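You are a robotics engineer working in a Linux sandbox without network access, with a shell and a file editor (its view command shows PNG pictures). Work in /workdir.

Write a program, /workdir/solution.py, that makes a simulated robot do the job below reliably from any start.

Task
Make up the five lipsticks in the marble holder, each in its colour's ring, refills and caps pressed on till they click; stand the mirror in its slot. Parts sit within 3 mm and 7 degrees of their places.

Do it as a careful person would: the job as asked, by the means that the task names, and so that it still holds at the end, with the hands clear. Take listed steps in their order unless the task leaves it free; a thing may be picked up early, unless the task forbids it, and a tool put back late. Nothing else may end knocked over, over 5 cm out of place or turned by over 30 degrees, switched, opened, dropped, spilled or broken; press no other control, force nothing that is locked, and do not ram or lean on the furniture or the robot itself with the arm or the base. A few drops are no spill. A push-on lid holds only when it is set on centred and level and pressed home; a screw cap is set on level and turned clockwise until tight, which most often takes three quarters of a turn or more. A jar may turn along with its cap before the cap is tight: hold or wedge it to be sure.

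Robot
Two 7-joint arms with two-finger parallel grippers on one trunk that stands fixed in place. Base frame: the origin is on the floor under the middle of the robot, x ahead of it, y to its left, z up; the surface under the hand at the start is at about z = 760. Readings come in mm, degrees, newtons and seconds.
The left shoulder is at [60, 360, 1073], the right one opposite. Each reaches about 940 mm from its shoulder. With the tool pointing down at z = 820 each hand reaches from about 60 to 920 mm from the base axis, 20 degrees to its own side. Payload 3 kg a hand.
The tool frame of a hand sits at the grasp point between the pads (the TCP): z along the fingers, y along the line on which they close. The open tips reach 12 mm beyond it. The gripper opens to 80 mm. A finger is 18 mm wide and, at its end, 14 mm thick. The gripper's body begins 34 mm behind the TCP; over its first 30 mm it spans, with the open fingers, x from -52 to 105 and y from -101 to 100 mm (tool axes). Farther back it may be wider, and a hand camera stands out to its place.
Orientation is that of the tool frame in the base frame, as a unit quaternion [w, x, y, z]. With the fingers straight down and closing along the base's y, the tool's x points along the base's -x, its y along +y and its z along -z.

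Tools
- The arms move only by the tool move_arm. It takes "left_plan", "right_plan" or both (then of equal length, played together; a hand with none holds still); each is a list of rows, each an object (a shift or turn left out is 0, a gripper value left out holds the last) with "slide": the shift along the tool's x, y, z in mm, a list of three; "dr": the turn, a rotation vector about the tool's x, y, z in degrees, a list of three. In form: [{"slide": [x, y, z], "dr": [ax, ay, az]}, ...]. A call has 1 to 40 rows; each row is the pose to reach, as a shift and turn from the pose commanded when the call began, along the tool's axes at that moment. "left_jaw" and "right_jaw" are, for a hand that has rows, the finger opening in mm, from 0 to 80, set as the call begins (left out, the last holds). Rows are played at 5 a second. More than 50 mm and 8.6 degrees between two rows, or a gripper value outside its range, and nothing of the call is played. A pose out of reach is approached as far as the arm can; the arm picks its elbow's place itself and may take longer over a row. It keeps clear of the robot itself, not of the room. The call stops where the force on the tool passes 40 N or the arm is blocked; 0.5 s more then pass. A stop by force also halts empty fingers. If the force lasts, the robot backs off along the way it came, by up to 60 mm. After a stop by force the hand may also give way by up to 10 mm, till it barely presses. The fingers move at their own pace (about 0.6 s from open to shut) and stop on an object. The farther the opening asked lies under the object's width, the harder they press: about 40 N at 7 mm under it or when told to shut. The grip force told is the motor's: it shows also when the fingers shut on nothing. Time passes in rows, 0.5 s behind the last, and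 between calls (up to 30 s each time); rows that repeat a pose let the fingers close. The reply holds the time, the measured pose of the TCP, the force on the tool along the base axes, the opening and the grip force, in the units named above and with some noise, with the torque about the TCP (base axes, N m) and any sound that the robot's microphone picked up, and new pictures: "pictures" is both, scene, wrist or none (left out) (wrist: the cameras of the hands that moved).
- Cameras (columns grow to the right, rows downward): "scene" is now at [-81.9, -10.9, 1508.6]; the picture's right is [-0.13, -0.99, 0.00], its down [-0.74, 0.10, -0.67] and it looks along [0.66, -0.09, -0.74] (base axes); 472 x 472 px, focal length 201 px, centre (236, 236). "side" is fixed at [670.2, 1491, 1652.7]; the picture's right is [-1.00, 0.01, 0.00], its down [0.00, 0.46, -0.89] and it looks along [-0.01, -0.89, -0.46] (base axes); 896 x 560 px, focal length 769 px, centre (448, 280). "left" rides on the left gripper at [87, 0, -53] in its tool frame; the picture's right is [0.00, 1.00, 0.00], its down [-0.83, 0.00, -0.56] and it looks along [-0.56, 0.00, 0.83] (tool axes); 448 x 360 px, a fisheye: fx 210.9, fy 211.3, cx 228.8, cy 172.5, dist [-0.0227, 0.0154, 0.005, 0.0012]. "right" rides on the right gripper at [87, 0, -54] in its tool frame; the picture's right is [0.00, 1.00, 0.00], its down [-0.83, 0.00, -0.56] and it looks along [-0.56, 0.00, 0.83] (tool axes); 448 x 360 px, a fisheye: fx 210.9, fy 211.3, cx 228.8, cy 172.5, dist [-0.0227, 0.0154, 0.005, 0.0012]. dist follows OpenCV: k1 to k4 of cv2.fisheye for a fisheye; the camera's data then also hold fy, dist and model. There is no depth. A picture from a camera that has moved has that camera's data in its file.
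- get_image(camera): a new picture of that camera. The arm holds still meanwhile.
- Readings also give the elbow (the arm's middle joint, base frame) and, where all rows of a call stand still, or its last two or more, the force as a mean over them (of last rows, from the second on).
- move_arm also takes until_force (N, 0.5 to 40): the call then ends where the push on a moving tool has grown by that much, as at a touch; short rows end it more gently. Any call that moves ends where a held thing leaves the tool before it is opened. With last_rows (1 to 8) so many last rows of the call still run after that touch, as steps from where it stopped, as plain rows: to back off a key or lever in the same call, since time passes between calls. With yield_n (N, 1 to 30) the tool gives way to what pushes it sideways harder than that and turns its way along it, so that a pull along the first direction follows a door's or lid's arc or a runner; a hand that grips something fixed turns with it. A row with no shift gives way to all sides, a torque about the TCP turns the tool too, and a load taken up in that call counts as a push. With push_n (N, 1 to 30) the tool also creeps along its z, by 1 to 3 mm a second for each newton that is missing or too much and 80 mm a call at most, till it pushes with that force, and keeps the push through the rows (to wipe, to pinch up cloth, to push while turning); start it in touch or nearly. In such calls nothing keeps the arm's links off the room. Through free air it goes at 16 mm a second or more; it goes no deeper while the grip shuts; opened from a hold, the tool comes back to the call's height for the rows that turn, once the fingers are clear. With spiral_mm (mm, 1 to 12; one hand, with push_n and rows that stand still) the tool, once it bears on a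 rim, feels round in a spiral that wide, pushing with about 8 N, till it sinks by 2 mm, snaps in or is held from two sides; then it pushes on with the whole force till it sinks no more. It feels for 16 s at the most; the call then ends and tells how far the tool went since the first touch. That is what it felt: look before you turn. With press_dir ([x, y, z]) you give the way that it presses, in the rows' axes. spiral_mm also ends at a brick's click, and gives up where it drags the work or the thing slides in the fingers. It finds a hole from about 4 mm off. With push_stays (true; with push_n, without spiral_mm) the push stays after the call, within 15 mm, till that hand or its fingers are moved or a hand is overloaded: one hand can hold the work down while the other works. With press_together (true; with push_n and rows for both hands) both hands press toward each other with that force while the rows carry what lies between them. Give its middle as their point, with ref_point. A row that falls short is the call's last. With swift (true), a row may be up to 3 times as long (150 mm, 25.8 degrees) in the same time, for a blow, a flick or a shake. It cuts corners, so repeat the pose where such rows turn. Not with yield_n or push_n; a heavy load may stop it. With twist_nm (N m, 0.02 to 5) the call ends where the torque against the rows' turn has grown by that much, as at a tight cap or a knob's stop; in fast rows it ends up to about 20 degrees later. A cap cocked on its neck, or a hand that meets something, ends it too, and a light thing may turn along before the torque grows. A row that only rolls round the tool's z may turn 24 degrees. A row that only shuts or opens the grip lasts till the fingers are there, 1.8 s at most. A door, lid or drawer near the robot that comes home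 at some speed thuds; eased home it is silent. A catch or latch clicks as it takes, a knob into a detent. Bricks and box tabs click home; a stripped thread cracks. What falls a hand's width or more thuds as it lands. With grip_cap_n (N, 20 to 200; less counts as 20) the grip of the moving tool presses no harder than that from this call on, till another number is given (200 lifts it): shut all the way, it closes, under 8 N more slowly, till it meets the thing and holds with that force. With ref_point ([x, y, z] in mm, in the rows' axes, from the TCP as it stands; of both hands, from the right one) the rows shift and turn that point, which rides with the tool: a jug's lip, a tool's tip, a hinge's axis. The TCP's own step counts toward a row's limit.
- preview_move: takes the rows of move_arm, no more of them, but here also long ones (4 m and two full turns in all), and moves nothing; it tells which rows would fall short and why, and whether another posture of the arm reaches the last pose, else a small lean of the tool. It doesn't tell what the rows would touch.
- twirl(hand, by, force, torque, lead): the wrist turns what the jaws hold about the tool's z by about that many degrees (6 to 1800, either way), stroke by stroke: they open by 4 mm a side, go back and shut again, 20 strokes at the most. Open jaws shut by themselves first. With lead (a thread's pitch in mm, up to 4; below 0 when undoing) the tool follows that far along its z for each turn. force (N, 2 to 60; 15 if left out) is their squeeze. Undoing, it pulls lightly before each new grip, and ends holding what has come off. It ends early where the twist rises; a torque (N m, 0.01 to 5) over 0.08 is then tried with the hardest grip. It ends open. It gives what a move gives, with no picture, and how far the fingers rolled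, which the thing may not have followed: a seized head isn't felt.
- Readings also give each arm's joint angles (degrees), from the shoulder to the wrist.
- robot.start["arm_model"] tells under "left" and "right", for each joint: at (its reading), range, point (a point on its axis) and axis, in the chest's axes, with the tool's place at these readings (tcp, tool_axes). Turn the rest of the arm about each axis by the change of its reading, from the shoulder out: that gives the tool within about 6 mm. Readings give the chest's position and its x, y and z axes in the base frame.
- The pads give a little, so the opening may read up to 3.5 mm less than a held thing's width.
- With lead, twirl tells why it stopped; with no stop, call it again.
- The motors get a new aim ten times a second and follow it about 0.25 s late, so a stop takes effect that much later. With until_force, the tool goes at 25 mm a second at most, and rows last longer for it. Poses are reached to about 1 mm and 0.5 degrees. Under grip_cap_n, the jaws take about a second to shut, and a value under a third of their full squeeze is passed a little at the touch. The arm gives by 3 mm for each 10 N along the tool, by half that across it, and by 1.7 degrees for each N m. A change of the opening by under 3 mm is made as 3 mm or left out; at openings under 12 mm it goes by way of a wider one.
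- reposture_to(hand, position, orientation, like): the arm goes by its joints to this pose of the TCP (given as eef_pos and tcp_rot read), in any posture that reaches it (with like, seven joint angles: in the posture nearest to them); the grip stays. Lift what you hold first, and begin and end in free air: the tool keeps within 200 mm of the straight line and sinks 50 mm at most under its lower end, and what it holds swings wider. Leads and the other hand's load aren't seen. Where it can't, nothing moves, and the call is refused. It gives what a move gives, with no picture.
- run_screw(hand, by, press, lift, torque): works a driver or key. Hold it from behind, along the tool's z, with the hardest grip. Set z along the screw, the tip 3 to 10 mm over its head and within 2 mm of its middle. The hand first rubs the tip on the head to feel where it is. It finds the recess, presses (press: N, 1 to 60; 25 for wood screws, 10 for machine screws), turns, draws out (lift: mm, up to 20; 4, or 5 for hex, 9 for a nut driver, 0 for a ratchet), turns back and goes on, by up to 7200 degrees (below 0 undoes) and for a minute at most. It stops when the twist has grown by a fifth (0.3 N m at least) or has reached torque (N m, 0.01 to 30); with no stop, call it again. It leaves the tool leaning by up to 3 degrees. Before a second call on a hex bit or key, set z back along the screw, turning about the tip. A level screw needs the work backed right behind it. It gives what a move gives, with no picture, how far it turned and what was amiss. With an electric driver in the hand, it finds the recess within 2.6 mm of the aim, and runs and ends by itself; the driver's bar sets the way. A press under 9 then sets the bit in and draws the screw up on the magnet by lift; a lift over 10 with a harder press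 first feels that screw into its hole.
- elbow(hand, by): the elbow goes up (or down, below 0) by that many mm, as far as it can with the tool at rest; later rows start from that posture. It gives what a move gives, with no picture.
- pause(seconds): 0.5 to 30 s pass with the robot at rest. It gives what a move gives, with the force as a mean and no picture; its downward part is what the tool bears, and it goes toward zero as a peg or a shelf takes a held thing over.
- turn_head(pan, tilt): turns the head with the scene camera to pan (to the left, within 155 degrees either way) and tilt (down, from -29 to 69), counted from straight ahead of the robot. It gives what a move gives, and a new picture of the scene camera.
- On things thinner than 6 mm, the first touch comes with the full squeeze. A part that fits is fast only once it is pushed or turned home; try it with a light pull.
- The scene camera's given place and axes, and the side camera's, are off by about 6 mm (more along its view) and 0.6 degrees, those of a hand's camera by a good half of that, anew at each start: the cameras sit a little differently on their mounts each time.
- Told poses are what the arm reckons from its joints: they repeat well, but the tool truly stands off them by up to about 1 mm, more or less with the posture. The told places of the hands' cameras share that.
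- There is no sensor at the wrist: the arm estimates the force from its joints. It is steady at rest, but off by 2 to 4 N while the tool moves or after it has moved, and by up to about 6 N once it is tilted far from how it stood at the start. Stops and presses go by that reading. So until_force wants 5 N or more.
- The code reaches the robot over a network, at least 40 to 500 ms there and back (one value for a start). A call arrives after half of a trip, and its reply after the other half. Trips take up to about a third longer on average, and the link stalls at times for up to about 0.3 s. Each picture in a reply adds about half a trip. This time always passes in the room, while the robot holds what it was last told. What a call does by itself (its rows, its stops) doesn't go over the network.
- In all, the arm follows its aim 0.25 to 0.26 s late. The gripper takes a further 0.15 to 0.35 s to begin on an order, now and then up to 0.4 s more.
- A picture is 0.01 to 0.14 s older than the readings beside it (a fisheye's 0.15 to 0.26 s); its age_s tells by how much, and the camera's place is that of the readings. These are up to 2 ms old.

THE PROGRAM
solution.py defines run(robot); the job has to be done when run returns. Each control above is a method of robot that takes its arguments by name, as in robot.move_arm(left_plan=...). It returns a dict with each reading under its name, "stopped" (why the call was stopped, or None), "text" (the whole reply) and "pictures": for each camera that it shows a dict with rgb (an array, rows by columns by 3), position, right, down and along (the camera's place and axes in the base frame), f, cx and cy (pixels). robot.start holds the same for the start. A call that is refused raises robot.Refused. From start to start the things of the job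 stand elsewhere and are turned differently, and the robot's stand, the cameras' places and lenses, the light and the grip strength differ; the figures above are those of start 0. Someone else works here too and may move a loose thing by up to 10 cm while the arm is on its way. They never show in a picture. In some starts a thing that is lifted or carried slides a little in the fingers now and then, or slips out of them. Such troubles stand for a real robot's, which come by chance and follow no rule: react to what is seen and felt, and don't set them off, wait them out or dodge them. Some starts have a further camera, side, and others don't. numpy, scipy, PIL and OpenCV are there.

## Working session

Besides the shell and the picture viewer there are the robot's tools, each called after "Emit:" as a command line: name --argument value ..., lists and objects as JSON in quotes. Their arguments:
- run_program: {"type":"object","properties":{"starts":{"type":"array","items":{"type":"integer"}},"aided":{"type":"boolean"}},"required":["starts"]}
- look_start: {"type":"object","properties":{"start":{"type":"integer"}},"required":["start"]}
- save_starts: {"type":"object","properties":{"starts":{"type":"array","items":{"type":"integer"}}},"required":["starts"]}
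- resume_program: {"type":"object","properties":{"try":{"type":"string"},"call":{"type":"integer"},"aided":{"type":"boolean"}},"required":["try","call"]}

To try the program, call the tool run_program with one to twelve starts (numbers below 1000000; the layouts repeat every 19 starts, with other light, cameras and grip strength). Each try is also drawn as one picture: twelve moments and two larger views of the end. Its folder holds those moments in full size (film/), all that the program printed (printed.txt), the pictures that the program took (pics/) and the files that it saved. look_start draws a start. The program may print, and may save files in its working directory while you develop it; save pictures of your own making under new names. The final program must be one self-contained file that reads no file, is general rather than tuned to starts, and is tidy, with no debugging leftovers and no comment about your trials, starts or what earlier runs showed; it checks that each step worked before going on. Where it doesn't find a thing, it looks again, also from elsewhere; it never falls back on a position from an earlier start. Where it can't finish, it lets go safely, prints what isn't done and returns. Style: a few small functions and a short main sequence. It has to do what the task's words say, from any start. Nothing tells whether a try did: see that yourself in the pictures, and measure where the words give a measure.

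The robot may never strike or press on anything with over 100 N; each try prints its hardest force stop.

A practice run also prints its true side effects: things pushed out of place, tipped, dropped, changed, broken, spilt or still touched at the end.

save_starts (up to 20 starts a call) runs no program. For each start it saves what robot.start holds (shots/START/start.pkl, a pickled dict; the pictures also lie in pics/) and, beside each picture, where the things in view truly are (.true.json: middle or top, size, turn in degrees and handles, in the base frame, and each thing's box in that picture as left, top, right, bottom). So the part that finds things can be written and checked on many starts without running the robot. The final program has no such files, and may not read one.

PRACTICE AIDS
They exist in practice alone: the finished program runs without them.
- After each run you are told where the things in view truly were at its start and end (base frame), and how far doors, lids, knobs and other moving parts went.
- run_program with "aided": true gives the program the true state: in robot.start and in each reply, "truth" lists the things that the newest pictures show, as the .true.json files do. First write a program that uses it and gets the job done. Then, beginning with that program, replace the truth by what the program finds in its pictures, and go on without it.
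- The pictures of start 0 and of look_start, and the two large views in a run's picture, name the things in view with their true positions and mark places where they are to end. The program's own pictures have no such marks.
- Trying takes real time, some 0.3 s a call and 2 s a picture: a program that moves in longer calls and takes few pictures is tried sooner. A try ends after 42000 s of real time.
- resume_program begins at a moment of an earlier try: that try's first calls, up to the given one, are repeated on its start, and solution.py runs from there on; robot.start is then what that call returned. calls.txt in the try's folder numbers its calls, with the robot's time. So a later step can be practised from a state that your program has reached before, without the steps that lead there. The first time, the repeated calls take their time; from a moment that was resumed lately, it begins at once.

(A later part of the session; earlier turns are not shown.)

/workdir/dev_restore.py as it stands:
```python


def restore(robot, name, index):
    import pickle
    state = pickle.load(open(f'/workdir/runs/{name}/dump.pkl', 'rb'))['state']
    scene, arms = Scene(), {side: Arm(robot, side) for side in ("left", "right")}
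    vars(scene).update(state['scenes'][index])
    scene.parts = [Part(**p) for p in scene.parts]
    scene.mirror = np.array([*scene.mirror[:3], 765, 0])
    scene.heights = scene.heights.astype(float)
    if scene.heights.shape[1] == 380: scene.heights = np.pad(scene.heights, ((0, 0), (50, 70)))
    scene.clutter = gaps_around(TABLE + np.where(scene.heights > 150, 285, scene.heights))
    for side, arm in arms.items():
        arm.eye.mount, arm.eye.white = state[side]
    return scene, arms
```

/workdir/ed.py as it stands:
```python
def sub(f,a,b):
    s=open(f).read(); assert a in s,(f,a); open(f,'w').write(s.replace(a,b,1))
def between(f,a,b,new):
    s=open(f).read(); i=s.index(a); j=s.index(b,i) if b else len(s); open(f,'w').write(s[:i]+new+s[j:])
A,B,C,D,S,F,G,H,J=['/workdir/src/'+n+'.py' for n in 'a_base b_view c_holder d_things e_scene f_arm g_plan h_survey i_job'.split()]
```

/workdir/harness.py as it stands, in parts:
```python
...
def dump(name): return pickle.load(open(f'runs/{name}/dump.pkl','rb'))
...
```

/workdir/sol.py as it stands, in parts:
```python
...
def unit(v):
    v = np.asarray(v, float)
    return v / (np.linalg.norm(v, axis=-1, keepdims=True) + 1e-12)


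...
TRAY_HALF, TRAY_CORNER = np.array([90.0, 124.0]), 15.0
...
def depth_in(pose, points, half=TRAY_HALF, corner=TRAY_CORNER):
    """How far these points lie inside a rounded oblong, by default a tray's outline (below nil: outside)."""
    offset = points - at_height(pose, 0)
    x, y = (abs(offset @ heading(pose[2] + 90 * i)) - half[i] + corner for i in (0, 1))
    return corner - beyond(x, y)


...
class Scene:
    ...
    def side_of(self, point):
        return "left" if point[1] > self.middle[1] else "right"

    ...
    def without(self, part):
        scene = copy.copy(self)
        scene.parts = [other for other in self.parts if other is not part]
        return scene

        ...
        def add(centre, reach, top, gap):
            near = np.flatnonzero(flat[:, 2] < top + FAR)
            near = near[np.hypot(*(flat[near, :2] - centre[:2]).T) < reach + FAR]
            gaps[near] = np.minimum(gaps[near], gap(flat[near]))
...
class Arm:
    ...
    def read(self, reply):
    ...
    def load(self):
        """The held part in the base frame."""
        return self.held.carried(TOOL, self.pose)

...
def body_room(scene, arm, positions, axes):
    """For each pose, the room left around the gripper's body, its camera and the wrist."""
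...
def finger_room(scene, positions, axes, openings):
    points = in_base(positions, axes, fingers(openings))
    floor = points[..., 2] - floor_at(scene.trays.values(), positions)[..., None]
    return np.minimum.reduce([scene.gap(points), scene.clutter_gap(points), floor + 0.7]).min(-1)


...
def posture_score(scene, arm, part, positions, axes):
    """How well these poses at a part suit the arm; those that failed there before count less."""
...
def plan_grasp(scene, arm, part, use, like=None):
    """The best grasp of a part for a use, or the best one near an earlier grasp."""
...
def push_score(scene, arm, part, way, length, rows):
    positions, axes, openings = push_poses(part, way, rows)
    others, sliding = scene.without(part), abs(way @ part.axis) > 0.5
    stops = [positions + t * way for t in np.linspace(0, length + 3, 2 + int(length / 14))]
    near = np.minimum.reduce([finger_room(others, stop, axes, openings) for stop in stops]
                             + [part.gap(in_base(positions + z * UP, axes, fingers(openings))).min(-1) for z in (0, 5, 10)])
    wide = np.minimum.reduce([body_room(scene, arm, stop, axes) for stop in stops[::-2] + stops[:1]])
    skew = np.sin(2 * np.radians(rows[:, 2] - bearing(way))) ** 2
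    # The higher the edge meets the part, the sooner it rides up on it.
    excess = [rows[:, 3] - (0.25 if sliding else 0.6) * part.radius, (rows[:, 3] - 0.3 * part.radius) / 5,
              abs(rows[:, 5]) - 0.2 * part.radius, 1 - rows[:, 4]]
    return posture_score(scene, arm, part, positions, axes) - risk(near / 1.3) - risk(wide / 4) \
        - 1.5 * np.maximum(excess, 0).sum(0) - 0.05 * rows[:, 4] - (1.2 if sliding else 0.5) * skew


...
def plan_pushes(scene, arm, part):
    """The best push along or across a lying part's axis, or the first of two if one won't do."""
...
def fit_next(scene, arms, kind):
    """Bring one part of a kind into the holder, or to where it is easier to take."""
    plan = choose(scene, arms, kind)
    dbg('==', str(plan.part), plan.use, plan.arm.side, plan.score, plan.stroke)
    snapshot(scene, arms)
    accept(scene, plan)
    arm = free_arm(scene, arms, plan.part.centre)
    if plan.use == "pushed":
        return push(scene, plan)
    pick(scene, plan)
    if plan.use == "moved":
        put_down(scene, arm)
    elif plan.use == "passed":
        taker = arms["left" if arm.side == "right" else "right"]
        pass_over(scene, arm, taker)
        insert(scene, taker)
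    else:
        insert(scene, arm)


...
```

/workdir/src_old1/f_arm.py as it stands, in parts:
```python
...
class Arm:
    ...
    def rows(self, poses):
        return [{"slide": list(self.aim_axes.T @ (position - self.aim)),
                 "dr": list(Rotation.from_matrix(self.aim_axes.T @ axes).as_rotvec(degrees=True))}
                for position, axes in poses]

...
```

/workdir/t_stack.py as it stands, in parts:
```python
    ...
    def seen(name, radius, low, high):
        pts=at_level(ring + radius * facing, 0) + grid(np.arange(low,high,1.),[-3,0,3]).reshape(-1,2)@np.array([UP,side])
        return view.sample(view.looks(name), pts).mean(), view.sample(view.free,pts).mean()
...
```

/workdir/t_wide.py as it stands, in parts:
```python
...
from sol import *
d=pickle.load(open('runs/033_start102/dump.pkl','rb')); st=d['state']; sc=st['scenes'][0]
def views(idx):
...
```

```bash
cd /workdir && cat t_pushstat.py t_snap.py t_lowpush.py t_edge.py | head -150; cat src/f_arm.py | sed -n 1,110p
```

```text
import glob,re,numpy as np
def vec(s): return np.array([float(x) for x in s.replace(',',' ').split()])
rows=[]
for f in sorted(glob.glob('runs/02[2-9]_start*/log.txt')+glob.glob('runs/03*_start*/log.txt')):
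    L=open(f).read().split('\n')
    for i,l in enumerate(L):
        if l.startswith('==') and ' pushed ' in l:
            stroke=vec(re.search(r'\[([^\]]*)\]',l).group(1)); blk=[]
            for m in L[i+1:i+30]:
                if m.startswith(('==','tray','TROUBLE')): break
                blk.append(m)
            g=[m for m in blk if m.startswith('grasp')]; s=[m for m in blk if m.startswith('sight')]
            u=[m for m in blk if 'until_force' in m]
            if not g or len(u)<3: continue
            row=vec(re.findall(r'\[([^\]]*)\]',g[0])[0]); p0=vec(re.findall(r'\[([^\]]*)\]',g[0])[1])
            ax=vec(re.findall(r'\[([^\]]*)\]',s[0])[1]); c=vec(re.findall(r'\[([^\]]*)\]',s[0])[0])
            p1=vec(re.findall(r'\[([^\]]*)\]',u[-1])[0]); n=np.linalg.norm(stroke)
            rows.append((f[5:17],l.split()[2],'slide' if abs(stroke@ax)/n>.5 else 'roll',row[3],round(n),round((p1-p0)@stroke/n/n,2),sum('stopped' in m for m in u),round(c[2]),round(np.hypot(*row[:2])), round(row[6])))
for k in ('roll','slide'):
    R=[r for r in rows if r[2]==k]
    for lo,hi in ((-9,2),(2,3.5),(3.5,4.5),(4.5,9)):
        a=[r for r in R if lo<=r[3]<hi]
        if a: print(k,lo,hi,len(a),'frac',np.mean([r[5] for r in a]).round(2),'stopped twice',sum(r[6]>=2 for r in a))
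for r in rows:
    if r[6]: print(*r)
from t_stuck import *
def snap(run,i):
    d=dump(run)['state']['scenes'][i]; sc=Scene(); vars(sc).update(d); sc.parts=[Part(**p) for p in d['parts']]
    sc.mirror=np.array([*sc.mirror[:3],765,0]); sc.heights=d['heights'].astype(float); sc.clutter=gaps_around(TABLE+np.where(sc.heights>150,285,sc.heights)); return sc
def part_of(sc,colour,kind): return sc.identify(kind)[colour]
def snaps(run,text):
    L=open(f'runs/{run}/log.txt').read().split('\n')
    return [int(L[k+1].split()[1]) for k,l in enumerate(L) if l.startswith('== '+text)]
def d2(sc,g):
    if g.position is None: return 'none'
    o=sc.without(g.part); P,A=g.position[None],g.axes[None]
    t='%s %s %.1f (lean %.0f yaw %.0f f%.1f b%.0f w%.0f cramp %.0f post %.1f'%(g.use,g.part,g.score,np.degrees(np.arccos(-g.axes[2,2])),yaw_and_lean(g.axes)[0],finger_room(o,P,A,np.array([g.opening]))[0],body_room(sc,g.arm,P,A)[0],g.opening,g.arm.cramp(P,A)[0],posture_score(sc,g.arm,g.part,P,A)[0])
    if g.stroke is not None: t+=' %s%.0f'%('slide' if abs(unit(g.stroke)@g.part.axis)>.5 else 'roll',np.linalg.norm(g.stroke))
    else: t+=' skew%.0f'%np.degrees(np.arcsin(abs(g.axes[:,1]@g.part.axis)))
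    return t+')'
CASES=[('022_start51',17,'pink','refill'),('022_start49',snaps('022_start49','purple cap')[0],'purple','cap'),('022_start42',snaps('022_start42','purple cap')[0],'purple','cap'),
       ('020_start29',snaps('020_start29','orange refill')[0],'orange','refill'),('022_start51',14,'brown','refill'),('022_start35',snaps('022_start35','orange refill')[1],'orange','refill')]
if __name__=='__main__':
    ims=[]
    for run,i,c,k in CASES:
        sc=snap(run,i); p=part_of(sc,c,k); ims.append(draw(sc,p,f'{run} {p}',1.6))
        print(run,p,p.centre.round(1),p.axis.round(2),d2(sc,plan_grasp(sc,ARMS[sc.side_of(p.centre)],p,'moved')))
    geo.save(ims,'v/a.png',3)
import sys,pickle,types,numpy as np,sol
from sol import *
np.set_printoptions(suppress=True,precision=2)
exec(open('dev_restore.py').read())
start=pickle.load(open(sorted(__import__('glob').glob('shots/*/start.pkl'))[0],'rb'))
robot=types.SimpleNamespace(start=start)
for a in sys.argv[1:]:
    name,i,who=a.split(':'); scene,arms=restore(robot,name,int(i))
    part=[p for p in scene.parts if str(p).replace(' ','_')==who][0]; arm=arms[scene.side_of(part.centre)]
    p=plan_pushes(scene,arm,part); print(a,part.centre,round(p.score,2),p.row,p.stroke)
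from t_plan import *
ims=[]
for s in range(19):
    sc=pickle.load(open(f'data/scene{s}.pkl','rb')); V,H,T=views_of(s,'left'); V2,_,_=views_of(s,'right')
    tl,tr=sc.trays['left'],sc.trays['right']; x0=min(tl[0],tr[0])-90
    cells=grid(np.arange(x0+40,x0-120,-1.),np.arange(tl[1]+150,tr[1]-150,-1.5),[TABLE])[:,:,0]
    tot=w=0
    for v in V+V2:
        k=(v.sample(v.valid,cells)*v.merit(cells))[...,None]; tot=tot+k*v.sample(v.picture['rgb'].astype(np.float32),cells); w=w+k
    im=(tot/(w+1e-6)).astype(np.uint8); im=cv2.resize(im,(600,160))
    for d in (0,25,50,75,100): im[40+d,:14]=(255,0,0)
    cv2.putText(im,f's{s} x0 {x0:.0f} L{tl[0]-90-x0:.0f} R{tr[0]-90-x0:.0f}',(20,150),0,.5,(255,255,0),1); ims.append(im)
    print(s,round(x0),[round(p.centre[0]-x0) for p in sc.parts if p.centre[0]<x0+5],np.round(place(sc.holder,grid([-117,117],[-42,42],[0]).reshape(-1,3))[:,0].min()-x0))
geo.save(ims,'v/a.png',3)


# ---------------------------------------------------------------- the arms

TOOL = (np.zeros(3), np.eye(3))
NEAREST, REACH = 255.0, 760.0  # how near to the shoulder and how far from it the wrist moves with ease
TWISTED = 40.0  # the turn of the upper arm from which on the elbow is out of its usual place
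CARRY, TRANSIT, HIGH = 870.0, 920.0, 1080.0


def attitude(yaw, lean=(0, 0)):
    """The tool's axes: fingers down but leaning toward the base's x and y; at yaw 0 the camera is on the robot's side."""
    return turn([lean[1], -lean[0], 0]) @ turn([0, 0, yaw]) @ np.diag([-1.0, 1, -1])


def lean_of(direction):
    return unit(direction[:2]) * np.degrees(np.arctan2(np.hypot(*direction[:2]), -direction[2]))


def yaw_and_lean(axes):
    lean = lean_of(axes[:, 2])
    return -bearing(attitude(0, lean).T @ axes[:, 0]), lean


def angle_between(axes, other):
    return np.degrees(Rotation.from_matrix(axes.T @ other).magnitude())


class Arm:
    """One arm, moved along straight lines, with its wrist camera and what it holds (in the tool frame)."""

    def __init__(self, robot, side):
        self.robot, self.side, self.sign = robot, side, 1 if side == "left" else -1
        self.shoulder = np.array([60, 360 * self.sign, 1073.0])
        self.eye, self.held, self.has_mirror, self.clicked = Eye(), None, False, False
        self.read(robot.start)

    def call(self, control, **arguments):
        try:
            return getattr(self.robot, control)(**arguments)
        except self.robot.Refused as refusal:
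            raise Trouble(f"{control} was refused: {refusal}") from refusal

    def read(self, reply):
        w, x, y, z = reply[f"{self.side}_tcp_rot"]
        self.reply, self.angles = reply, reply[f"{self.side}_joint angles"]
        self.opening, self.grip = reply[f"{self.side}_opening"], reply[f"{self.side}_finger_force"]
        self.position = np.array(reply[f"{self.side}_eef_pos"], float)
        self.axes = Rotation.from_quat([x, y, z, w]).as_matrix()
        self.force = np.array(reply.get(f"{self.side}_mean force", reply[f"{self.side}_contact_force"]), float)
        self.clicked |= "snap" in str(reply.get("heard"))

    @property
    def pose(self):
        return self.position, self.axes

    @property
    def load(self):
        """The held part in the base frame."""
        return self.held.carried(TOOL, self.pose)

    @property
    def transit(self):
        """The least height for crossing the table; a part is carried low, so that it can't fall far."""
        return CARRY if self.held else TRANSIT

    def centred(self, part):
        """A part in the tool frame, once the fingers have shut on it."""
        held = part.carried(self.pose, TOOL)
        axis = held.axis * ([0, 1, 0] if self.opening > 2 * part.radius + 14 else [1, 0, 1])
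        return replace(held, centre=held.centre * [1, 0, 1], axis=unit(axis))

    def wrist_turn(self, position, yaw):
        """The yaw in the middle of the wrist's range at a position, and how far this yaw is from it."""
        middle = bearing(position - self.shoulder) - 45 * self.sign
        return middle, (yaw - middle + 180) % 360 - 180

    def overreach(self, positions, axes):
        """How far the wrist would be beyond easy reach in these poses."""
        return np.linalg.norm(positions - 210 * axes[..., 2] - self.shoulder, axis=-1) - REACH

    def cramp(self, positions, axes):
        """How far the wrist would be too near to the shoulder in these poses, or on its way up from them."""
        x, y, z = (positions - 210 * axes[..., 2] - self.shoulder).T
        return NEAREST - np.hypot(np.hypot(x, y) - 88, np.maximum(z, 0))

    def outward(self, position):
        return unit(at_level(position - self.shoulder, 0))

    def within_reach(self, position, axes):
        return position + (max(self.cramp(position, axes), 0) - max(self.overreach(position, axes), 0)) * self.outward(position)

    def lift_elbow(self):
        if abs(self.angles[2]) > 25 and self.angles[1] > 15:
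            self.read(self.call("elbow", hand=self.side, by=200))

    @property
    def twisted(self):
        return abs(self.angles[2]) > TWISTED

    def reposture(self, position, axes):
        """Go by the joints to a pose high in free air, with the arm in its usual posture."""
        x, y, z, w = Rotation.from_matrix(axes).as_quat()
        swing, yaw = bearing(position - self.shoulder), sum(self.wrist_turn(position, yaw_and_lean(axes)[0]))
        with contextlib.suppress(Trouble):
            self.read(self.call("reposture_to", hand=self.side, position=list(position), orientation=[w, x, y, z],
                                like=[-self.sign * swing, -25, 0, 140, 0, 65, self.sign * (yaw - swing)]))

    def untwist(self, position, axes):
        if self.twisted:
```

```bash
cd /workdir && export OMP_NUM_THREADS=1 OPENBLAS_NUM_THREADS=1; cat src/*.py > sol.py && printf '\n\ndef dbg(*a): pass\nSTATE = {}\n' >> sol.py
cat > t_toedge.py <<'E'
import glob,re,pickle,numpy as np
from sol import *
np.set_printoptions(suppress=True,precision=1)
def vec(s): return np.array([float(x) for x in s.replace(',',' ').split()])
for f in sorted(glob.glob('runs/02[2-9]_start*/log.txt')+glob.glob('runs/03*_start*/log.txt'),key=lambda f:(int(re.search(r'start(\d+)',f).group(1))%19,f)):
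    L=open(f).read().split('\n'); st=None
    for i,l in enumerate(L):
        if l.startswith('==') and ' pushed ' in l:
            stroke=vec(re.search(r'\[([^\]]*)\]',l).group(1))
            if not L[i+1].startswith('snapshot'): continue
            if st is None:
                try: st=pickle.load(open(f.replace('log.txt','dump.pkl'),'rb'))['state']
                except Exception: break
            k=int(L[i+1].split()[1]); d=st['scenes'][k]; c,kind=l.split()[1:3]
            p=[p for p in d['parts'] if p['colour']==c and p['kind']==kind]
            if not p: continue
            p=p[0]; front=np.mean([t[0] for t in d['trays'].values()])-TRAY_HALF[0]
            on=max(depth_in(t,p['centre']) for t in d['trays'].values())>0
            n=int(re.search(r'start(\d+)',f).group(1))
            if not on: print(n%19,f[5:-8],k,c,kind,'x-front %.0f'%(p['centre'][0]-front),'roll' if abs(unit(stroke)@p['axis'])<.5 else 'slide',stroke[:2],l.split()[5],'<<<' if unit(stroke)[0]<-.3 else '')
E
python3 t_toedge.py; python3 t_edge.py
```

```text
0 022_start38 14 pink refill x-front 201 slide [ 5.  44.5] -1.82 
0 026_start57 13 pink refill x-front 202 roll [21.1 -2.8] -1.64 
0 026_start57 14 pink refill x-front 204 slide [ 6.8 44.1] -1.76 
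1 023_start39 11 pink refill x-front -3 slide [  3.7 -34.6] -0.93 
1 023_start39 14 brown refill x-front 113 slide [-41.  -14.4] -1.59 <<<
1 026_start58 10 pink refill x-front -3 slide [  6.5 -46.5] -1.07 
1 026_start58 13 brown refill x-front 114 slide [-40.8 -14.4] -1.64 <<<
3 023_start41 14 red refill x-front 119 slide [55.9 21.6] -4.29 
3 027_start60 12 red refill x-front 117 roll [-0.4 15.6] -3.09 
3 027_start60 13 red refill x-front 117 roll [-0.3 22.2] -3.92 
3 027_start60 14 red refill x-front 117 slide [55.  19.3] -2.76 
4 026_start61 13 purple refill x-front 130 slide [77.3 -1.2] -1.44 
5 022_start43 14 purple refill x-front 200 slide [ 0.4 95.5] -1.66 
5 026_start62 14 purple refill x-front 200 slide [ 2.  95.3] -1.67 
5 030_start100 14 purple refill x-front 200 slide [ 2.3 95.2] -1.67 
7 027_start64 10 orange refill x-front 40 slide [-61.1  -1.9] -1.23 <<<
7 030_start102 11 orange refill x-front 40 slide [-61.2  -1.8] -1.24 <<<
8 023_start46 12 orange refill x-front -7 roll [-9.4  4.4] -2.63 <<<
8 027_start65 12 orange refill x-front -5 roll [-9.4  4.3] -2.6 <<<
8 028_start84 11 orange refill x-front -6 roll [-9.7  4.3] -2.75 <<<
8 028_start84 12 orange refill x-front -4 roll [-16.7   7.7] -3.6 <<<
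8 028_start84 13 orange refill x-front -12 slide [ 1. 11.] -3.79 
8 030_start103 11 orange refill x-front -6 roll [-9.8  4.6] -2.75 <<<
8 030_start103 12 orange refill x-front -8 roll [-10.    4.7] -2.74 <<<
8 030_start103 13 orange refill x-front -5 roll [-13.2   6.5] -3.58 <<<
9 027_start66 11 orange refill x-front -14 roll [-10.2   3.9] -3.68 <<<
10 027_start67 11 orange refill x-front -15 slide [  4.2 -77.7] -4.53 
10 030_start105 10 orange refill x-front -15 roll [-10.3   3.5] -4.61 <<<
10 030_start105 11 orange refill x-front -23 roll [-9.9  3.5] -1.6 <<<
10 030_start105 12 orange refill x-front -23 roll [-11.5   4.1] -2.48 <<<
12 023_start50 11 pink refill x-front 193 slide [-2.2 95.1] -1.65 
12 026_start69 12 pink refill x-front 193 slide [ 1.1 95. ] -1.95 
12 034_start107 11 pink refill x-front 193 slide [-2.7 94.4] -1.66 
13 022_start51 14 brown refill x-front -4 slide [-16.6 -75.3] -5.58 
13 022_start51 20 pink refill x-front -14 slide [ -9.8 -45.6] -8.16 
13 023_start70 10 brown refill x-front -5 roll [-21.7  -3.1] -2.27 <<<
13 023_start70 11 brown refill x-front 355 roll [-14.1  -2.4] -2.85 <<<
13 023_start70 16 pink refill x-front -13 roll [-15.6   3.6] -4.22 <<<
13 023_start70 17 pink refill x-front -19 roll [-9.4  2. ] -4.36 <<<
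13 028_start89 9 brown refill x-front -6 roll [-14.5  -2.2] -2.84 <<<
13 028_start89 10 brown refill x-front -4 roll [-27.4  -3.8] -2.91 <<<
13 028_start89 11 brown refill x-front -15 roll [-10.8  -2.2] -3.19 <<<
13 028_start89 12 brown refill x-front -14 roll [-13.   -2.5] -4.08 <<<
13 028_start89 15 pink refill x-front -14 slide [ -5.4 -23.2] -4.42 
13 028_start89 16 pink refill x-front -19 slide [ -6.8 -22.9] -4.15 
13 034_start108 8 brown refill x-front -6 roll [-18.   -2.7] -4.24 <<<
13 034_start108 9 brown refill x-front -14 slide [-10.1  19.5] -3.82 <<<
13 034_start108 16 pink refill x-front -15 slide [ -5.  -23.8] -5.01 
13 034_start108 17 pink refill x-front -20 slide [ -6.  -24.4] -3.99 
15 028_start72 17 pink refill x-front 5 slide [-32.2 -13.4] -6.98 <<<
15 034_start110 16 pink refill x-front 7 roll [-0.6 17.5] -2.93 
16 022_start35 9 orange refill x-front -20 slide [-2.2 46.4] -1.16 
16 028_start73 8 orange refill x-front -21 slide [-0.1 47.2] -1.06 
16 034_start111 10 orange refill x-front -21 slide [-0.5 47. ] -1.06 
17 022_start36 13 purple refill x-front 2 slide [27.2 19.1] -1.15 
17 028_start74 12 purple refill x-front 3 slide [27.2 17.9] -1.15 
17 034_start112 13 purple refill x-front 1 slide [26.4 19.6] -1.11 
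18 028_start75 12 red refill x-front 189 slide [-0.3 75.6] -3.44 
18 034_start113 12 red refill x-front 189 slide [-0.7 76.1] -3.97 
0 450 [] -28.0
1 402 [3] 85.0
2 424 [-22, -14, -13] -40.0
3 422 [0, -12, -13, -14] -21.0
4 524 [-11, -19, -25, -24] 15.0
5 365 [] -28.0
6 469 [-11] 43.0
7 371 [] 32.0
8 348 [] 79.0
9 622 [-10, -18, -11] -1.0
10 421 [-16, -15] 27.0
11 564 [] 38.0
12 473 [-13] -53.0
13 361 [0, -8] -33.0
14 421 [-9] 3.0
15 306 [] 68.0
16 472 [-16, -8, -10, -37] 34.0
17 361 [-2] 6.0
18 372 [-31, -17, -14] 42.0
```

View /workdir/v/a.png

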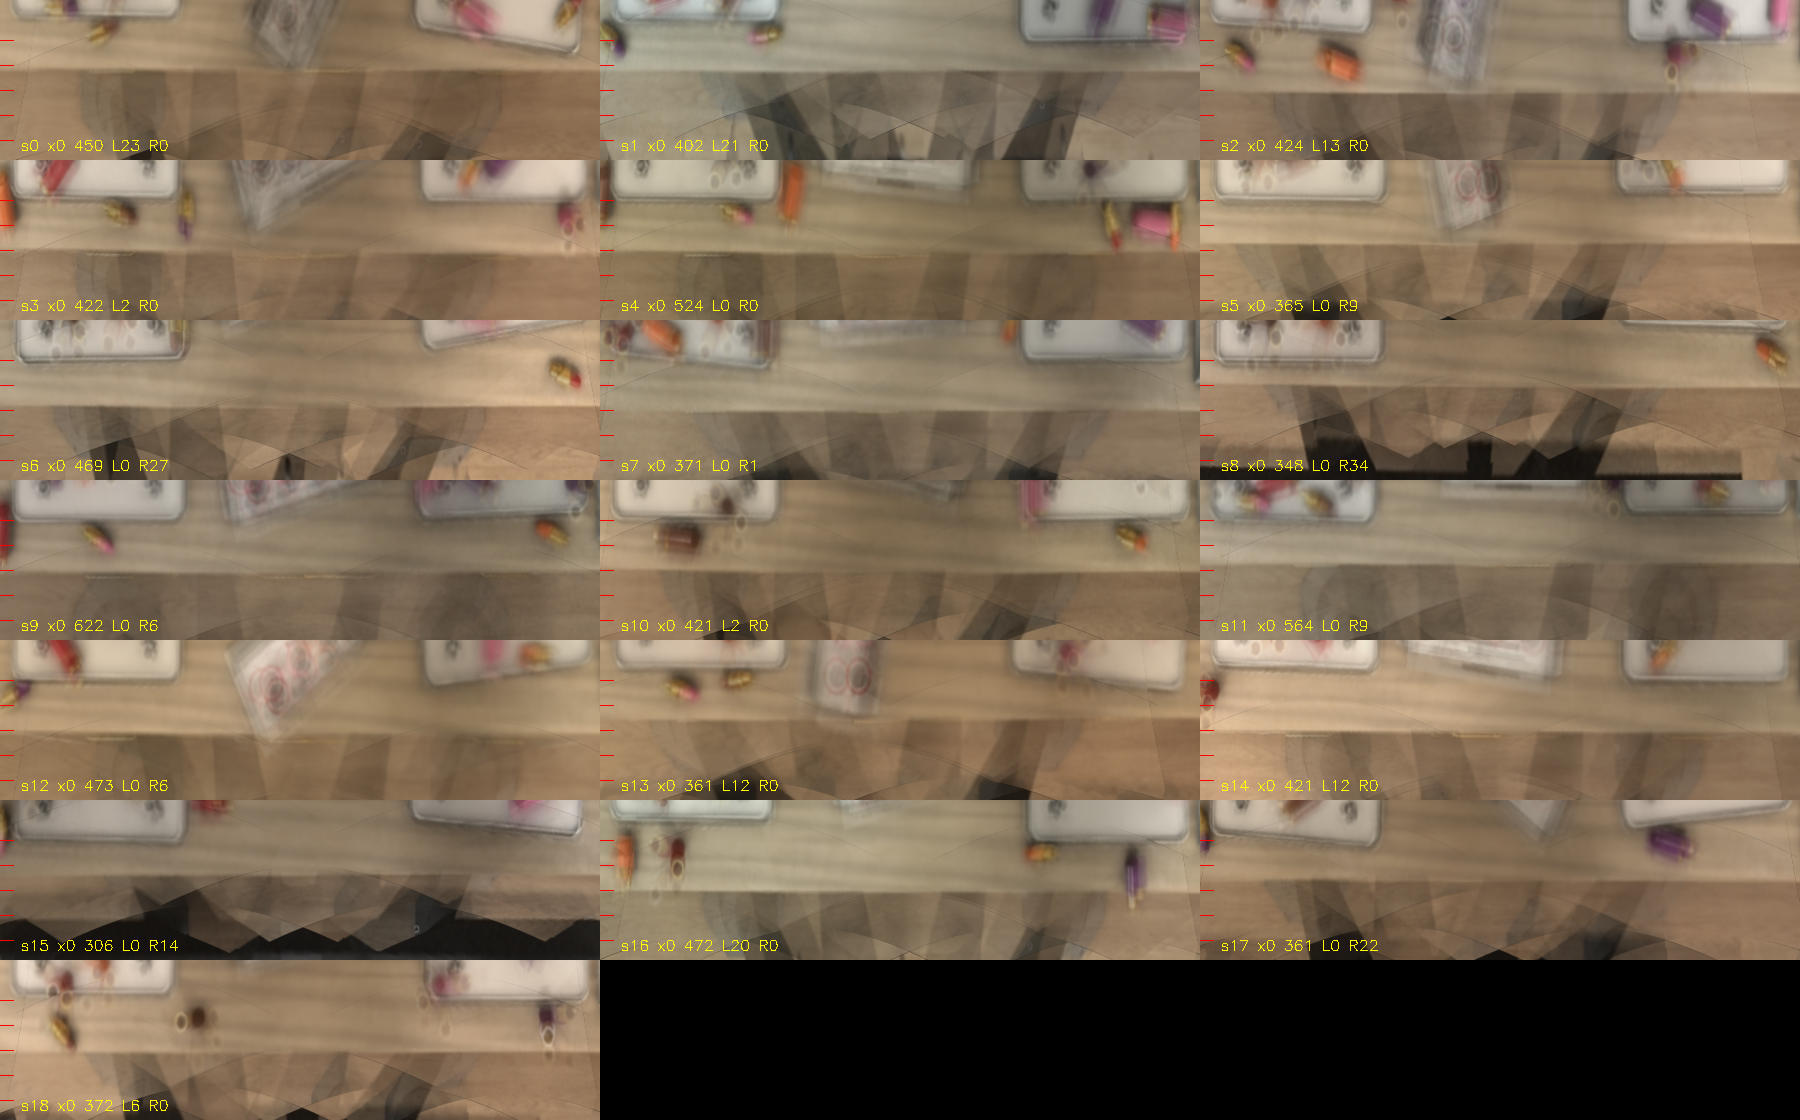

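```bash
cd /workdir
cat > solution.py <<'E'
import numpy as np
from scipy.spatial.transform import Rotation
def run(robot):
    def show(tag, r): print(tag, r['right_eef_pos'], r['right_contact_force'], r['right_opening'], r.get('heard'), r.get('stopped'))
    r = robot.start; show('start', r)
    w, x, y, z = r['right_tcp_rot']; R = Rotation.from_quat([x, y, z, w]).as_matrix(); print(R.round(2))
    robot.get_image(camera='right')
    way = np.array([-0.905, 0.425, 0]) @ R
    r = robot.move_arm(right_plan=[dict(slide=list(way * 10.8 * k / 5)) for k in range(1, 6)], until_force=7, pictures='wrist'); show('stroke', r)
    r = robot.move_arm(right_plan=[dict(slide=list(-3 * way))], pictures='wrist'); show('back', r)
    r = robot.move_arm(right_plan=[dict(slide=list(np.array([0, 0, 20 * k]) @ R)) for k in range(1, 6)], pictures='wrist'); show('up', r)
    r = robot.pause(seconds=2); show('pause', r); robot.get_image(camera='right')
E
```

```text
(no output)
```

Emit:
resume_program --try "036_start122" --call 490

```text
start 122: the program ran to its end; ended at 1074 s after 6 calls; force stops 0; side effects: none; picture: runs/037_start122/film.png
truly, at the start (base frame, mm): lipstick holder middle [485.0, -89.0, 773.0], turned 98.0 degrees; red lipstick case middle [493.0, 326.0, 780.0], turned -133.0 degrees; pink lipstick case middle [546.0, -529.0, 785.0], turned 29.0 degrees; orange lipstick case middle [389.0, 146.0, 785.0], turned -35.0 degrees; purple lipstick case middle [486.0, -406.0, 785.0], turned 89.0 degrees; brown lipstick case middle [389.0, 228.0, 785.0], turned 172.0 degrees; two-sided mirror middle [529.0, -423.0, 807.0], turned -91.0 degrees; red lipstick refill middle [489.0, -443.0, 773.0], turned -22.0 degrees; pink lipstick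 refill middle [414.0, 276.0, 773.0], turned -35.0 degrees; orange lipstick refill middle [357.0, -524.0, 768.0], turned 83.0 degrees; purple lipstick refill middle [517.0, 82.0, 788.0], turned -47.0 degrees; brown lipstick refill middle [448.0, 131.0, 773.0], turned 31.0 degrees; red lipstick cap middle [436.0, 76.0, 776.0], turned -97.0 degrees; pink lipstick cap middle [459.0, -523.0, 776.0], turned 171.0 degrees; orange lipstick cap middle [486.0, 139.0, 776.0], turned 57.0 degrees; purple lipstick cap middle [458.0, -325.0, 776.0], turned -154.0 degrees
truly, at the end (base frame, mm): lipstick holder middle [485.0, -89.0, 773.0], turned 98.0 degrees; red lipstick case middle [508.0, -174.0, 788.0], turned 155.0 degrees; pink lipstick case middle [501.0, -131.0, 788.0], turned -137.0 degrees; orange lipstick case middle [495.0, -87.0, 788.0], turned 12.0 degrees; purple lipstick case middle [489.0, -44.0, 788.0], turned 17.0 degrees; brown lipstick case middle [483.0, 0.0, 788.0], turned 153.0 degrees; two-sided mirror middle [529.0, -423.0, 807.0], turned -91.0 degrees; red lipstick refill middle [508.0, -174.0, 822.0], turned 176.0 degrees; pink lipstick refill middle [501.0, -131.0, 822.0], turned 178.0 degrees; orange lipstick refill middle [350.0, -520.0, 768.0], turned 152.0 degrees; purple lipstick refill middle [489.0, -44.0, 822.0], turned 87.0 degrees; brown lipstick refill middle [483.0, 0.0, 822.0], turned -118.0 degrees; red lipstick cap middle [436.0, 75.0, 776.0], turned -97.0 degrees; pink lipstick cap middle [459.0, -523.0, 776.0], turned 80.0 degrees; orange lipstick cap middle [486.0, 138.0, 776.0], turned -35.0 degrees; purple lipstick cap middle [458.0, -325.0, 776.0], turned 107.0 degrees
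start [405.1, -498.1, 789.0] [0.1, 0.1, -0.4] 80.0 None None
[[-0.73  0.68  0.13]
 [ 0.68  0.73 -0.02]
 [-0.11  0.08 -0.99]]
stroke [395.1, -494.0, 789.2] [1.8, -1.1, 0.4] 80.0 None None
back [398.1, -494.8, 789.0] [1.3, -0.4, -0.8] 80.0 None None
up [397.6, -495.7, 889.1] [1.1, 0.0, -1.0] 80.0 None None
pause [398.1, -495.3, 889.1] [0.2, 0.2, -1.6] 80.0 None None
```

```bash
cd /workdir && cat > solution.py <<'E'
def run(robot):
    def show(tag, r): print(tag, r['clock'], r['right_eef_pos'], r['right_contact_force'], r['right_opening'], r.get('heard'), r.get('stopped'))
    show('start', robot.start)
    robot.get_image(camera='right')
    for _ in range(3):
        show('pause', robot.pause(seconds=0.5)); robot.get_image(camera='right')
E
```

```text
(no output)
```

Emit:
resume_program --try "036_start122" --call 493

```text
start 122: the program ran to its end; ended at 1076 s after 7 calls; force stops 0; side effects: lip refill orange on the floor; picture: runs/038_start122/film.png
truly, at the start (base frame, mm): lipstick holder middle [485.0, -89.0, 773.0], turned 98.0 degrees; red lipstick case middle [493.0, 326.0, 780.0], turned -133.0 degrees; pink lipstick case middle [546.0, -529.0, 785.0], turned 29.0 degrees; orange lipstick case middle [389.0, 146.0, 785.0], turned -35.0 degrees; purple lipstick case middle [486.0, -406.0, 785.0], turned 89.0 degrees; brown lipstick case middle [389.0, 228.0, 785.0], turned 172.0 degrees; two-sided mirror middle [529.0, -423.0, 807.0], turned -91.0 degrees; red lipstick refill middle [489.0, -443.0, 773.0], turned -22.0 degrees; pink lipstick refill middle [414.0, 276.0, 773.0], turned -35.0 degrees; orange lipstick refill middle [357.0, -524.0, 768.0], turned 83.0 degrees; purple lipstick refill middle [517.0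, 82.0, 788.0], turned -47.0 degrees; brown lipstick refill middle [448.0, 131.0, 773.0], turned 31.0 degrees; red lipstick cap middle [436.0, 76.0, 776.0], turned -97.0 degrees; pink lipstick cap middle [459.0, -523.0, 776.0], turned 171.0 degrees; orange lipstick cap middle [486.0, 139.0, 776.0], turned 57.0 degrees; purple lipstick cap middle [458.0, -325.0, 776.0], turned -154.0 degrees
truly, at the end (base frame, mm): lipstick holder middle [485.0, -89.0, 773.0], turned 98.0 degrees; red lipstick case middle [508.0, -174.0, 788.0], turned 155.0 degrees; pink lipstick case middle [501.0, -131.0, 788.0], turned -137.0 degrees; orange lipstick case middle [495.0, -87.0, 788.0], turned 12.0 degrees; purple lipstick case middle [489.0, -44.0, 788.0], turned 17.0 degrees; brown lipstick case middle [483.0, 0.0, 788.0], turned 153.0 degrees; two-sided mirror middle [529.0, -423.0, 807.0], turned -91.0 degrees; red lipstick refill middle [508.0, -174.0, 822.0], turned 176.0 degrees; pink lipstick refill middle [501.0, -131.0, 822.0], turned 178.0 degrees; orange lipstick refill middle [1038.0, -280.0, 8.0], turned -119.0 degrees; purple lipstick refill middle [489.0, -44.0, 822.0], turned 87.0 degrees; brown lipstick refill middle [483.0, 0.0, 822.0], turned -118.0 degrees; red lipstick cap middle [436.0, 75.0, 776.0], turned -97.0 degrees; pink lipstick cap middle [459.0, -523.0, 776.0], turned 80.0 degrees; orange lipstick cap middle [486.0, 138.0, 776.0], turned -35.0 degrees; purple lipstick cap middle [458.0, -325.0, 776.0], turned 107.0 degrees
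start 1071.7 [398.3, -495.2, 920.4] [1.3, 0.4, -1.7] 80.0 None None
pause 1072.9 [398.4, -495.2, 920.2] [1.1, 1.0, -1.8] 80.0 None None
pause 1074.2 [398.3, -495.2, 920.2] [1.3, 0.9, -1.7] 80.0 None None
pause 1075.5 [398.4, -495.2, 920.2] [1.3, 0.9, -1.8] 80.0 None None
```

```bash
cd /workdir && cp final_v2.py solution.py && export OMP_NUM_THREADS=1 OPENBLAS_NUM_THREADS=1
cat > t_rolls.py <<'E'
import glob,re,pickle,numpy as np
from sol import *
np.set_printoptions(suppress=True,precision=1)
def vec(s): return np.array([float(x) for x in s.replace(',',' ').split()])
out=[]
for f in sorted(glob.glob('runs/02[2-9]_start*/log.txt')+glob.glob('runs/03*_start*/log.txt'),key=lambda f:(int(re.search(r'start(\d+)',f).group(1))%19,f)):
    L=open(f).read().split('\n'); st=None
    for i,l in enumerate(L):
        if l.startswith('==') and ' pushed ' in l:
            stroke=vec(re.search(r'\[([^\]]*)\]',l).group(1))
            if not L[i+1].startswith('snapshot'): continue
            if st is None:
                try: st=pickle.load(open(f.replace('log.txt','dump.pkl'),'rb'))['state']
                except Exception: break
            k=int(L[i+1].split()[1]); d=st['scenes'][k]; c,kind=l.split()[1:3]
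            p=[p for p in d['parts'] if p['colour']==c and p['kind']==kind]
            if not p: continue
            p=p[0]; blk=[]
            for m in L[i+1:i+30]:
                if m.startswith(('==','tray','TROUBLE')): break
                blk.append(m)
            g=[m for m in blk if m.startswith('grasp')]; u=[m for m in blk if 'until_force' in m]
            if not g or len(u)<3: continue
            row=vec(re.findall(r'\[([^\]]*)\]',g[0])[0])
            nxt=[q for q in (st['scenes'][k+1]['parts'] if k+1<len(st['scenes']) else []) if q['colour']==c and q['kind']==kind]
            went=(nxt[0]['centre']-p['centre'])@unit(stroke) if nxt else np.nan
            F=max(np.linalg.norm(vec(re.findall(r'\[([^\]]*)\]',m)[1])) for m in u[2:])
            on=max(depth_in(t,p['centre']) for t in d['trays'].values())>0
            n=int(re.search(r'start(\d+)',f).group(1))
            if abs(unit(stroke)@p['axis'])<.5:
                out.append((f[5:-8],k,c,kind))
                print(n%19,f[5:-8],k,c,kind,'tray' if on else 'table','h %.1f'%row[3],'want %.0f went %.0f'%(np.linalg.norm(stroke)-row[4],went),'F %.0f'%F,l.split()[5],'stop'*sum('stopped' in m for m in u))
pickle.dump(out,open('data/rolls.pkl','wb'))
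E
python3 t_rolls.py
```

```text
0 026_start57 13 pink refill table h 4.9 want 20 went 2 F 6 -1.64 stopstop
1 026_start58 19 orange refill tray h 2.7 want 56 went 8 F 3 -2.83 stopstop
3 027_start60 12 red refill table h 4.9 want 13 went -2 F 5 -3.09 stopstop
3 027_start60 13 red refill table h 4.9 want 13 went 4 F 4 -3.92 stopstop
6 030_start101 11 brown refill tray h 4.9 want 72 went 16 F 7 -1.43 stopstop
6 030_start101 12 brown refill tray h 4.9 want 72 went 6 F 5 -1.44 stopstop
6 030_start101 13 brown refill tray h 4.8 want 56 went 34 F 1 -1.34 stopstop
6 030_start101 14 brown refill tray h 4.9 want 56 went 23 F 2 -1.24 stopstop
6 030_start101 15 brown refill tray h 4.9 want 56 went 9 F 2 -1.23 stopstop
6 030_start101 16 brown refill tray h 4.9 want 56 went 24 F 3 -1.23 stopstop
6 030_start101 17 brown refill tray h 4.9 want 56 went 33 F 3 -1.23 stopstop
8 023_start46 12 orange refill table h 4.9 want 8 went 6 F 2 -2.63 
8 027_start65 12 orange refill table h 4.6 want 8 went 7 F 2 -2.6 
8 028_start84 11 orange refill table h 4.9 want 8 went -3 F 7 -2.75 
8 028_start84 12 orange refill table h 4.8 want 13 went 8 F 5 -3.6 stopstop
8 030_start103 11 orange refill table h 4.9 want 8 went 2 F 2 -2.75 
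8 030_start103 12 orange refill table h 4.9 want 8 went -4 F 3 -2.74 
8 030_start103 13 orange refill table h 4.4 want 13 went 9 F 2 -3.58 
9 027_start66 11 orange refill table h 4.7 want 8 went 4 F 4 -3.68 
9 028_start85 16 red refill tray h 4.6 want 90 went 19 F 2 -2.09 
10 030_start105 10 orange refill table h 4.9 want 8 went 8 F 7 -4.61 
10 030_start105 11 orange refill table h 4.9 want 8 went -1 F 5 -1.6 
10 030_start105 12 orange refill table h 4.8 want 8 went 8 F 2 -2.48 
12 023_start50 21 purple cap tray h 3.5 want 42 went 42 F 4 -5.03 
12 034_start107 21 purple cap tray h 2.4 want 42 went 43 F 2 -6.06 
13 022_start51 12 red refill tray h 2.7 want 72 went 70 F 3 -2.35 
13 023_start70 10 brown refill table h 4.9 want 20 went -274 F 9 -2.27 stopstop
13 023_start70 11 brown refill table h 4.9 want 13 went 0 F 1 -2.85 stop
13 023_start70 16 pink refill table h 4.9 want 13 went 6 F 7 -4.22 stopstop
13 023_start70 17 pink refill table h 4.9 want 8 went 5 F 4 -4.36 
13 028_start89 9 brown refill table h 4.9 want 13 went -2 F 7 -2.84 stopstop
13 028_start89 10 brown refill table h 4.9 want 20 went 12 F 7 -2.91 stopstop
13 028_start89 11 brown refill table h 4.8 want 8 went -1 F 5 -3.19 
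13 028_start89 12 brown refill table h 4.8 want 8 went 8 F 3 -4.08 
13 034_start108 8 brown refill table h 4.9 want 13 went 8 F 5 -4.24 stopstop
13 034_start108 12 red refill tray h 2.3 want 13 went 15 F 4 -4.4 stopstop
15 034_start110 16 pink refill table h 3.9 want 13 went 50 F 1 -2.93 
```

```bash
cd /workdir && export OMP_NUM_THREADS=1 OPENBLAS_NUM_THREADS=1; cp -r src src_old8
python3 - <<'E'
from ed import *
sub(G,'''    # The higher the edge meets the part, the sooner it rides up on it.
    excess = [rows[:, 3] - (0.25 if sliding else 0.6) * part.radius, (rows[:, 3] - 0.3 * part.radius) / 5,
              abs(rows[:, 5]) - 0.2 * part.radius, 1 - rows[:, 4]]''','''    # An edge that meets a part's side high above its axis rides up on it and may flick it away.
    excess = [(1 if sliding else 4) * (rows[:, 3] - 0.25 * part.radius), abs(rows[:, 5]) - 0.2 * part.radius, 1 - rows[:, 4]]''')
E
cat src/*.py > sol.py && printf '\n\ndef dbg(*a): pass\nSTATE = {}\n' >> sol.py
cat > t_alt.py <<'E'
import sys,pickle,types,glob,numpy as np,sol
from sol import *
np.set_printoptions(suppress=True,precision=1)
exec(open('dev_restore.py').read())
robot=types.SimpleNamespace(start=pickle.load(open(sorted(glob.glob('shots/*/start.pkl'))[0],'rb')))
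def d2(sc,g):
    if g.position is None: return g.use+' none'
    o=sc.without(g.part); P,A=g.position[None],g.axes[None]
    t='%s %s %.1f (lean %.0f f%.1f b%.0f w%.0f post %.1f'%(g.use,g.part.colour,g.score,np.degrees(np.arccos(-g.axes[2,2])),finger_room(o,P,A,np.array([g.opening]))[0],body_room(sc,g.arm,P,A)[0],g.opening,posture_score(sc,g.arm,g.part,P,A)[0])
    if g.stroke is not None: t+=' %s %s h%.1f'%('slide' if abs(unit(g.stroke)@g.part.axis)>.5 else 'roll',g.stroke[:2],g.row[3])
    return t+')'
def load(name,k):
    scene,arms=restore(robot,name,k); scene.tried=[]; return scene,arms
if __name__=='__main__':
    cases=pickle.load(open('data/rolls.pkl','rb')); seen=set(); L=[]
    for name,k,c,kind in cases:
        if (name,c,kind) not in seen: seen.add((name,c,kind)); L.append((name,k,c,kind))
    for name,k,c,kind in L[int(sys.argv[1])::2]:
        scene,arms=load(name,k); part=[p for p in scene.parts if p.colour==c and p.kind==kind][0]; arm=arms[scene.side_of(part.centre)]
        print(int(name[9:])%19,name,k,part,'|',' | '.join(d2(scene,g) for g in [plan_grasp(scene,arm,part,'moved'),plan_pushes(scene,arm,part)]),flush=True)
E
(python3 t_alt.py 0 > v/0.txt &  python3 t_alt.py 1 > v/1.txt; wait); sort -n v/0.txt v/1.txt
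```

```text
0 026_start57 13 pink refill | moved pink -6.1 (lean 14 f0.8 b9 w24 post -0.7) | pushed pink -1.8 (lean 15 f2.7 b12 w52 post -0.4 slide [ 5.8 44.4] h2.0)
1 026_start58 19 orange refill | moved orange -5.3 (lean 12 f2.8 b4 w35 post -0.5) | pushed orange -2.6 (lean 18 f3.7 b12 w80 post -0.5 slide [-43.5  14.3] h2.0)
3 027_start60 12 red refill | moved red -6.8 (lean 13 f2.0 b6 w34 post -0.4) | pushed red -3.4 (lean 8 f4.5 b12 w80 post -0.5 slide [94.3  2.6] h1.1)
6 030_start101 11 brown refill | moved brown -4.6 (lean 12 f1.5 b12 w33 post -0.3) | pushed brown -2.3 (lean 1 f3.7 b12 w72 post -0.0 slide [93.6  0.2] h2.0)
8 023_start46 12 orange refill | moved orange -4.9 (lean 23 f1.6 b8 w23 post -0.9) | pushed orange -3.8 (lean 11 f1.8 b10 w74 post -0.2 roll [-9.5  4.5] h2.1)
8 027_start65 12 orange refill | moved orange -5.0 (lean 23 f1.5 b7 w23 post -0.8) | pushed orange -3.9 (lean 10 f1.5 b12 w77 post -0.2 roll [-8.7  4. ] h2.0)
8 028_start84 11 orange refill | moved orange -11.8 (lean 7 f0.7 b12 w31 post -5.7) | pushed orange -4.0 (lean 10 f1.5 b12 w71 post -0.2 roll [-9.  4.] h2.0)
8 030_start103 11 orange refill | moved orange -4.7 (lean 22 f1.9 b9 w24 post -0.8) | pushed orange -4.0 (lean 10 f1.5 b12 w72 post -0.2 roll [-9.7  4.5] h1.9)
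9 027_start66 11 orange refill | moved orange -4.5 (lean 15 f1.7 b12 w23 post -0.8) | pushed orange -4.5 (lean 24 f3.0 b12 w80 post -0.9 roll [-10.    3.8] h2.0)
9 028_start85 16 red refill | moved red -5.8 (lean 30 f2.7 b6 w33 post -1.6) | pushed red -1.9 (lean 15 f4.5 b12 w80 post -0.4 roll [19.2 73.9] h0.7)
10 030_start105 10 orange refill | moved orange -7.2 (lean 27 f1.1 b12 w32 post -1.2) | pushed orange -6.0 (lean 10 f1.1 b12 w52 post -0.2 slide [ -8.9 -11.1] h4.0)
12 023_start50 21 purple cap | moved purple -8.3 (lean 17 f4.0 b-0 w58 post -0.5) | pushed purple -5.3 (lean 20 f6.4 b7 w42 post -0.7 slide [-7.5 17.2] h2.6)
12 034_start107 21 purple cap | moved purple -8.9 (lean 20 f4.9 b-1 w48 post -0.7) | pushed purple -6.1 (lean 14 f6.6 b-0 w20 post -0.8 roll [-47.2  -3.5] h2.4)
13 022_start51 12 red refill | moved red -5.8 (lean 12 f1.7 b3 w34 post -0.4) | pushed red -2.3 (lean 24 f5.5 b11 w80 post -1.0 roll [ 5.  60.5] h1.4)
13 023_start70 10 brown refill | moved brown -7.4 (lean 6 f-0.3 b12 w26 post -0.1) | pushed brown -3.5 (lean 22 f2.3 b12 w26 post -0.8 slide [-12.4 -58.6] h2.0)
13 023_start70 16 pink refill | moved pink -11.7 (lean 14 f-0.4 b12 w29 post -2.9) | pushed pink -5.2 (lean 4 f4.2 b12 w73 post -0.0 slide [ -7.6 -33.2] h2.0)
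13 028_start89 9 brown refill | moved brown -7.4 (lean 7 f-0.3 b12 w26 post -0.1) | pushed brown -4.1 (lean 18 f3.3 b12 w66 post -0.5 slide [ -6.5 -31.8] h2.0)
13 034_start108 12 red refill | moved red -20.0 (lean 18 f1.7 b-5 w29 post -0.6) | pushed red -4.4 (lean 17 f3.6 b11 w72 post -0.9 roll [ 7.2 14.6] h1.9)
13 034_start108 8 brown refill | moved brown -8.0 (lean 12 f0.0 b12 w27 post -0.2) | pushed brown -3.5 (lean 21 f2.3 b12 w26 post -0.7 slide [-12.  -58.7] h2.0)
15 034_start110 16 pink refill | moved pink -4.9 (lean 20 f1.4 b9 w25 post -0.6) | pushed pink -2.8 (lean 22 f2.0 b12 w72 post -0.8 roll [-0.5 15. ] h1.7)
```

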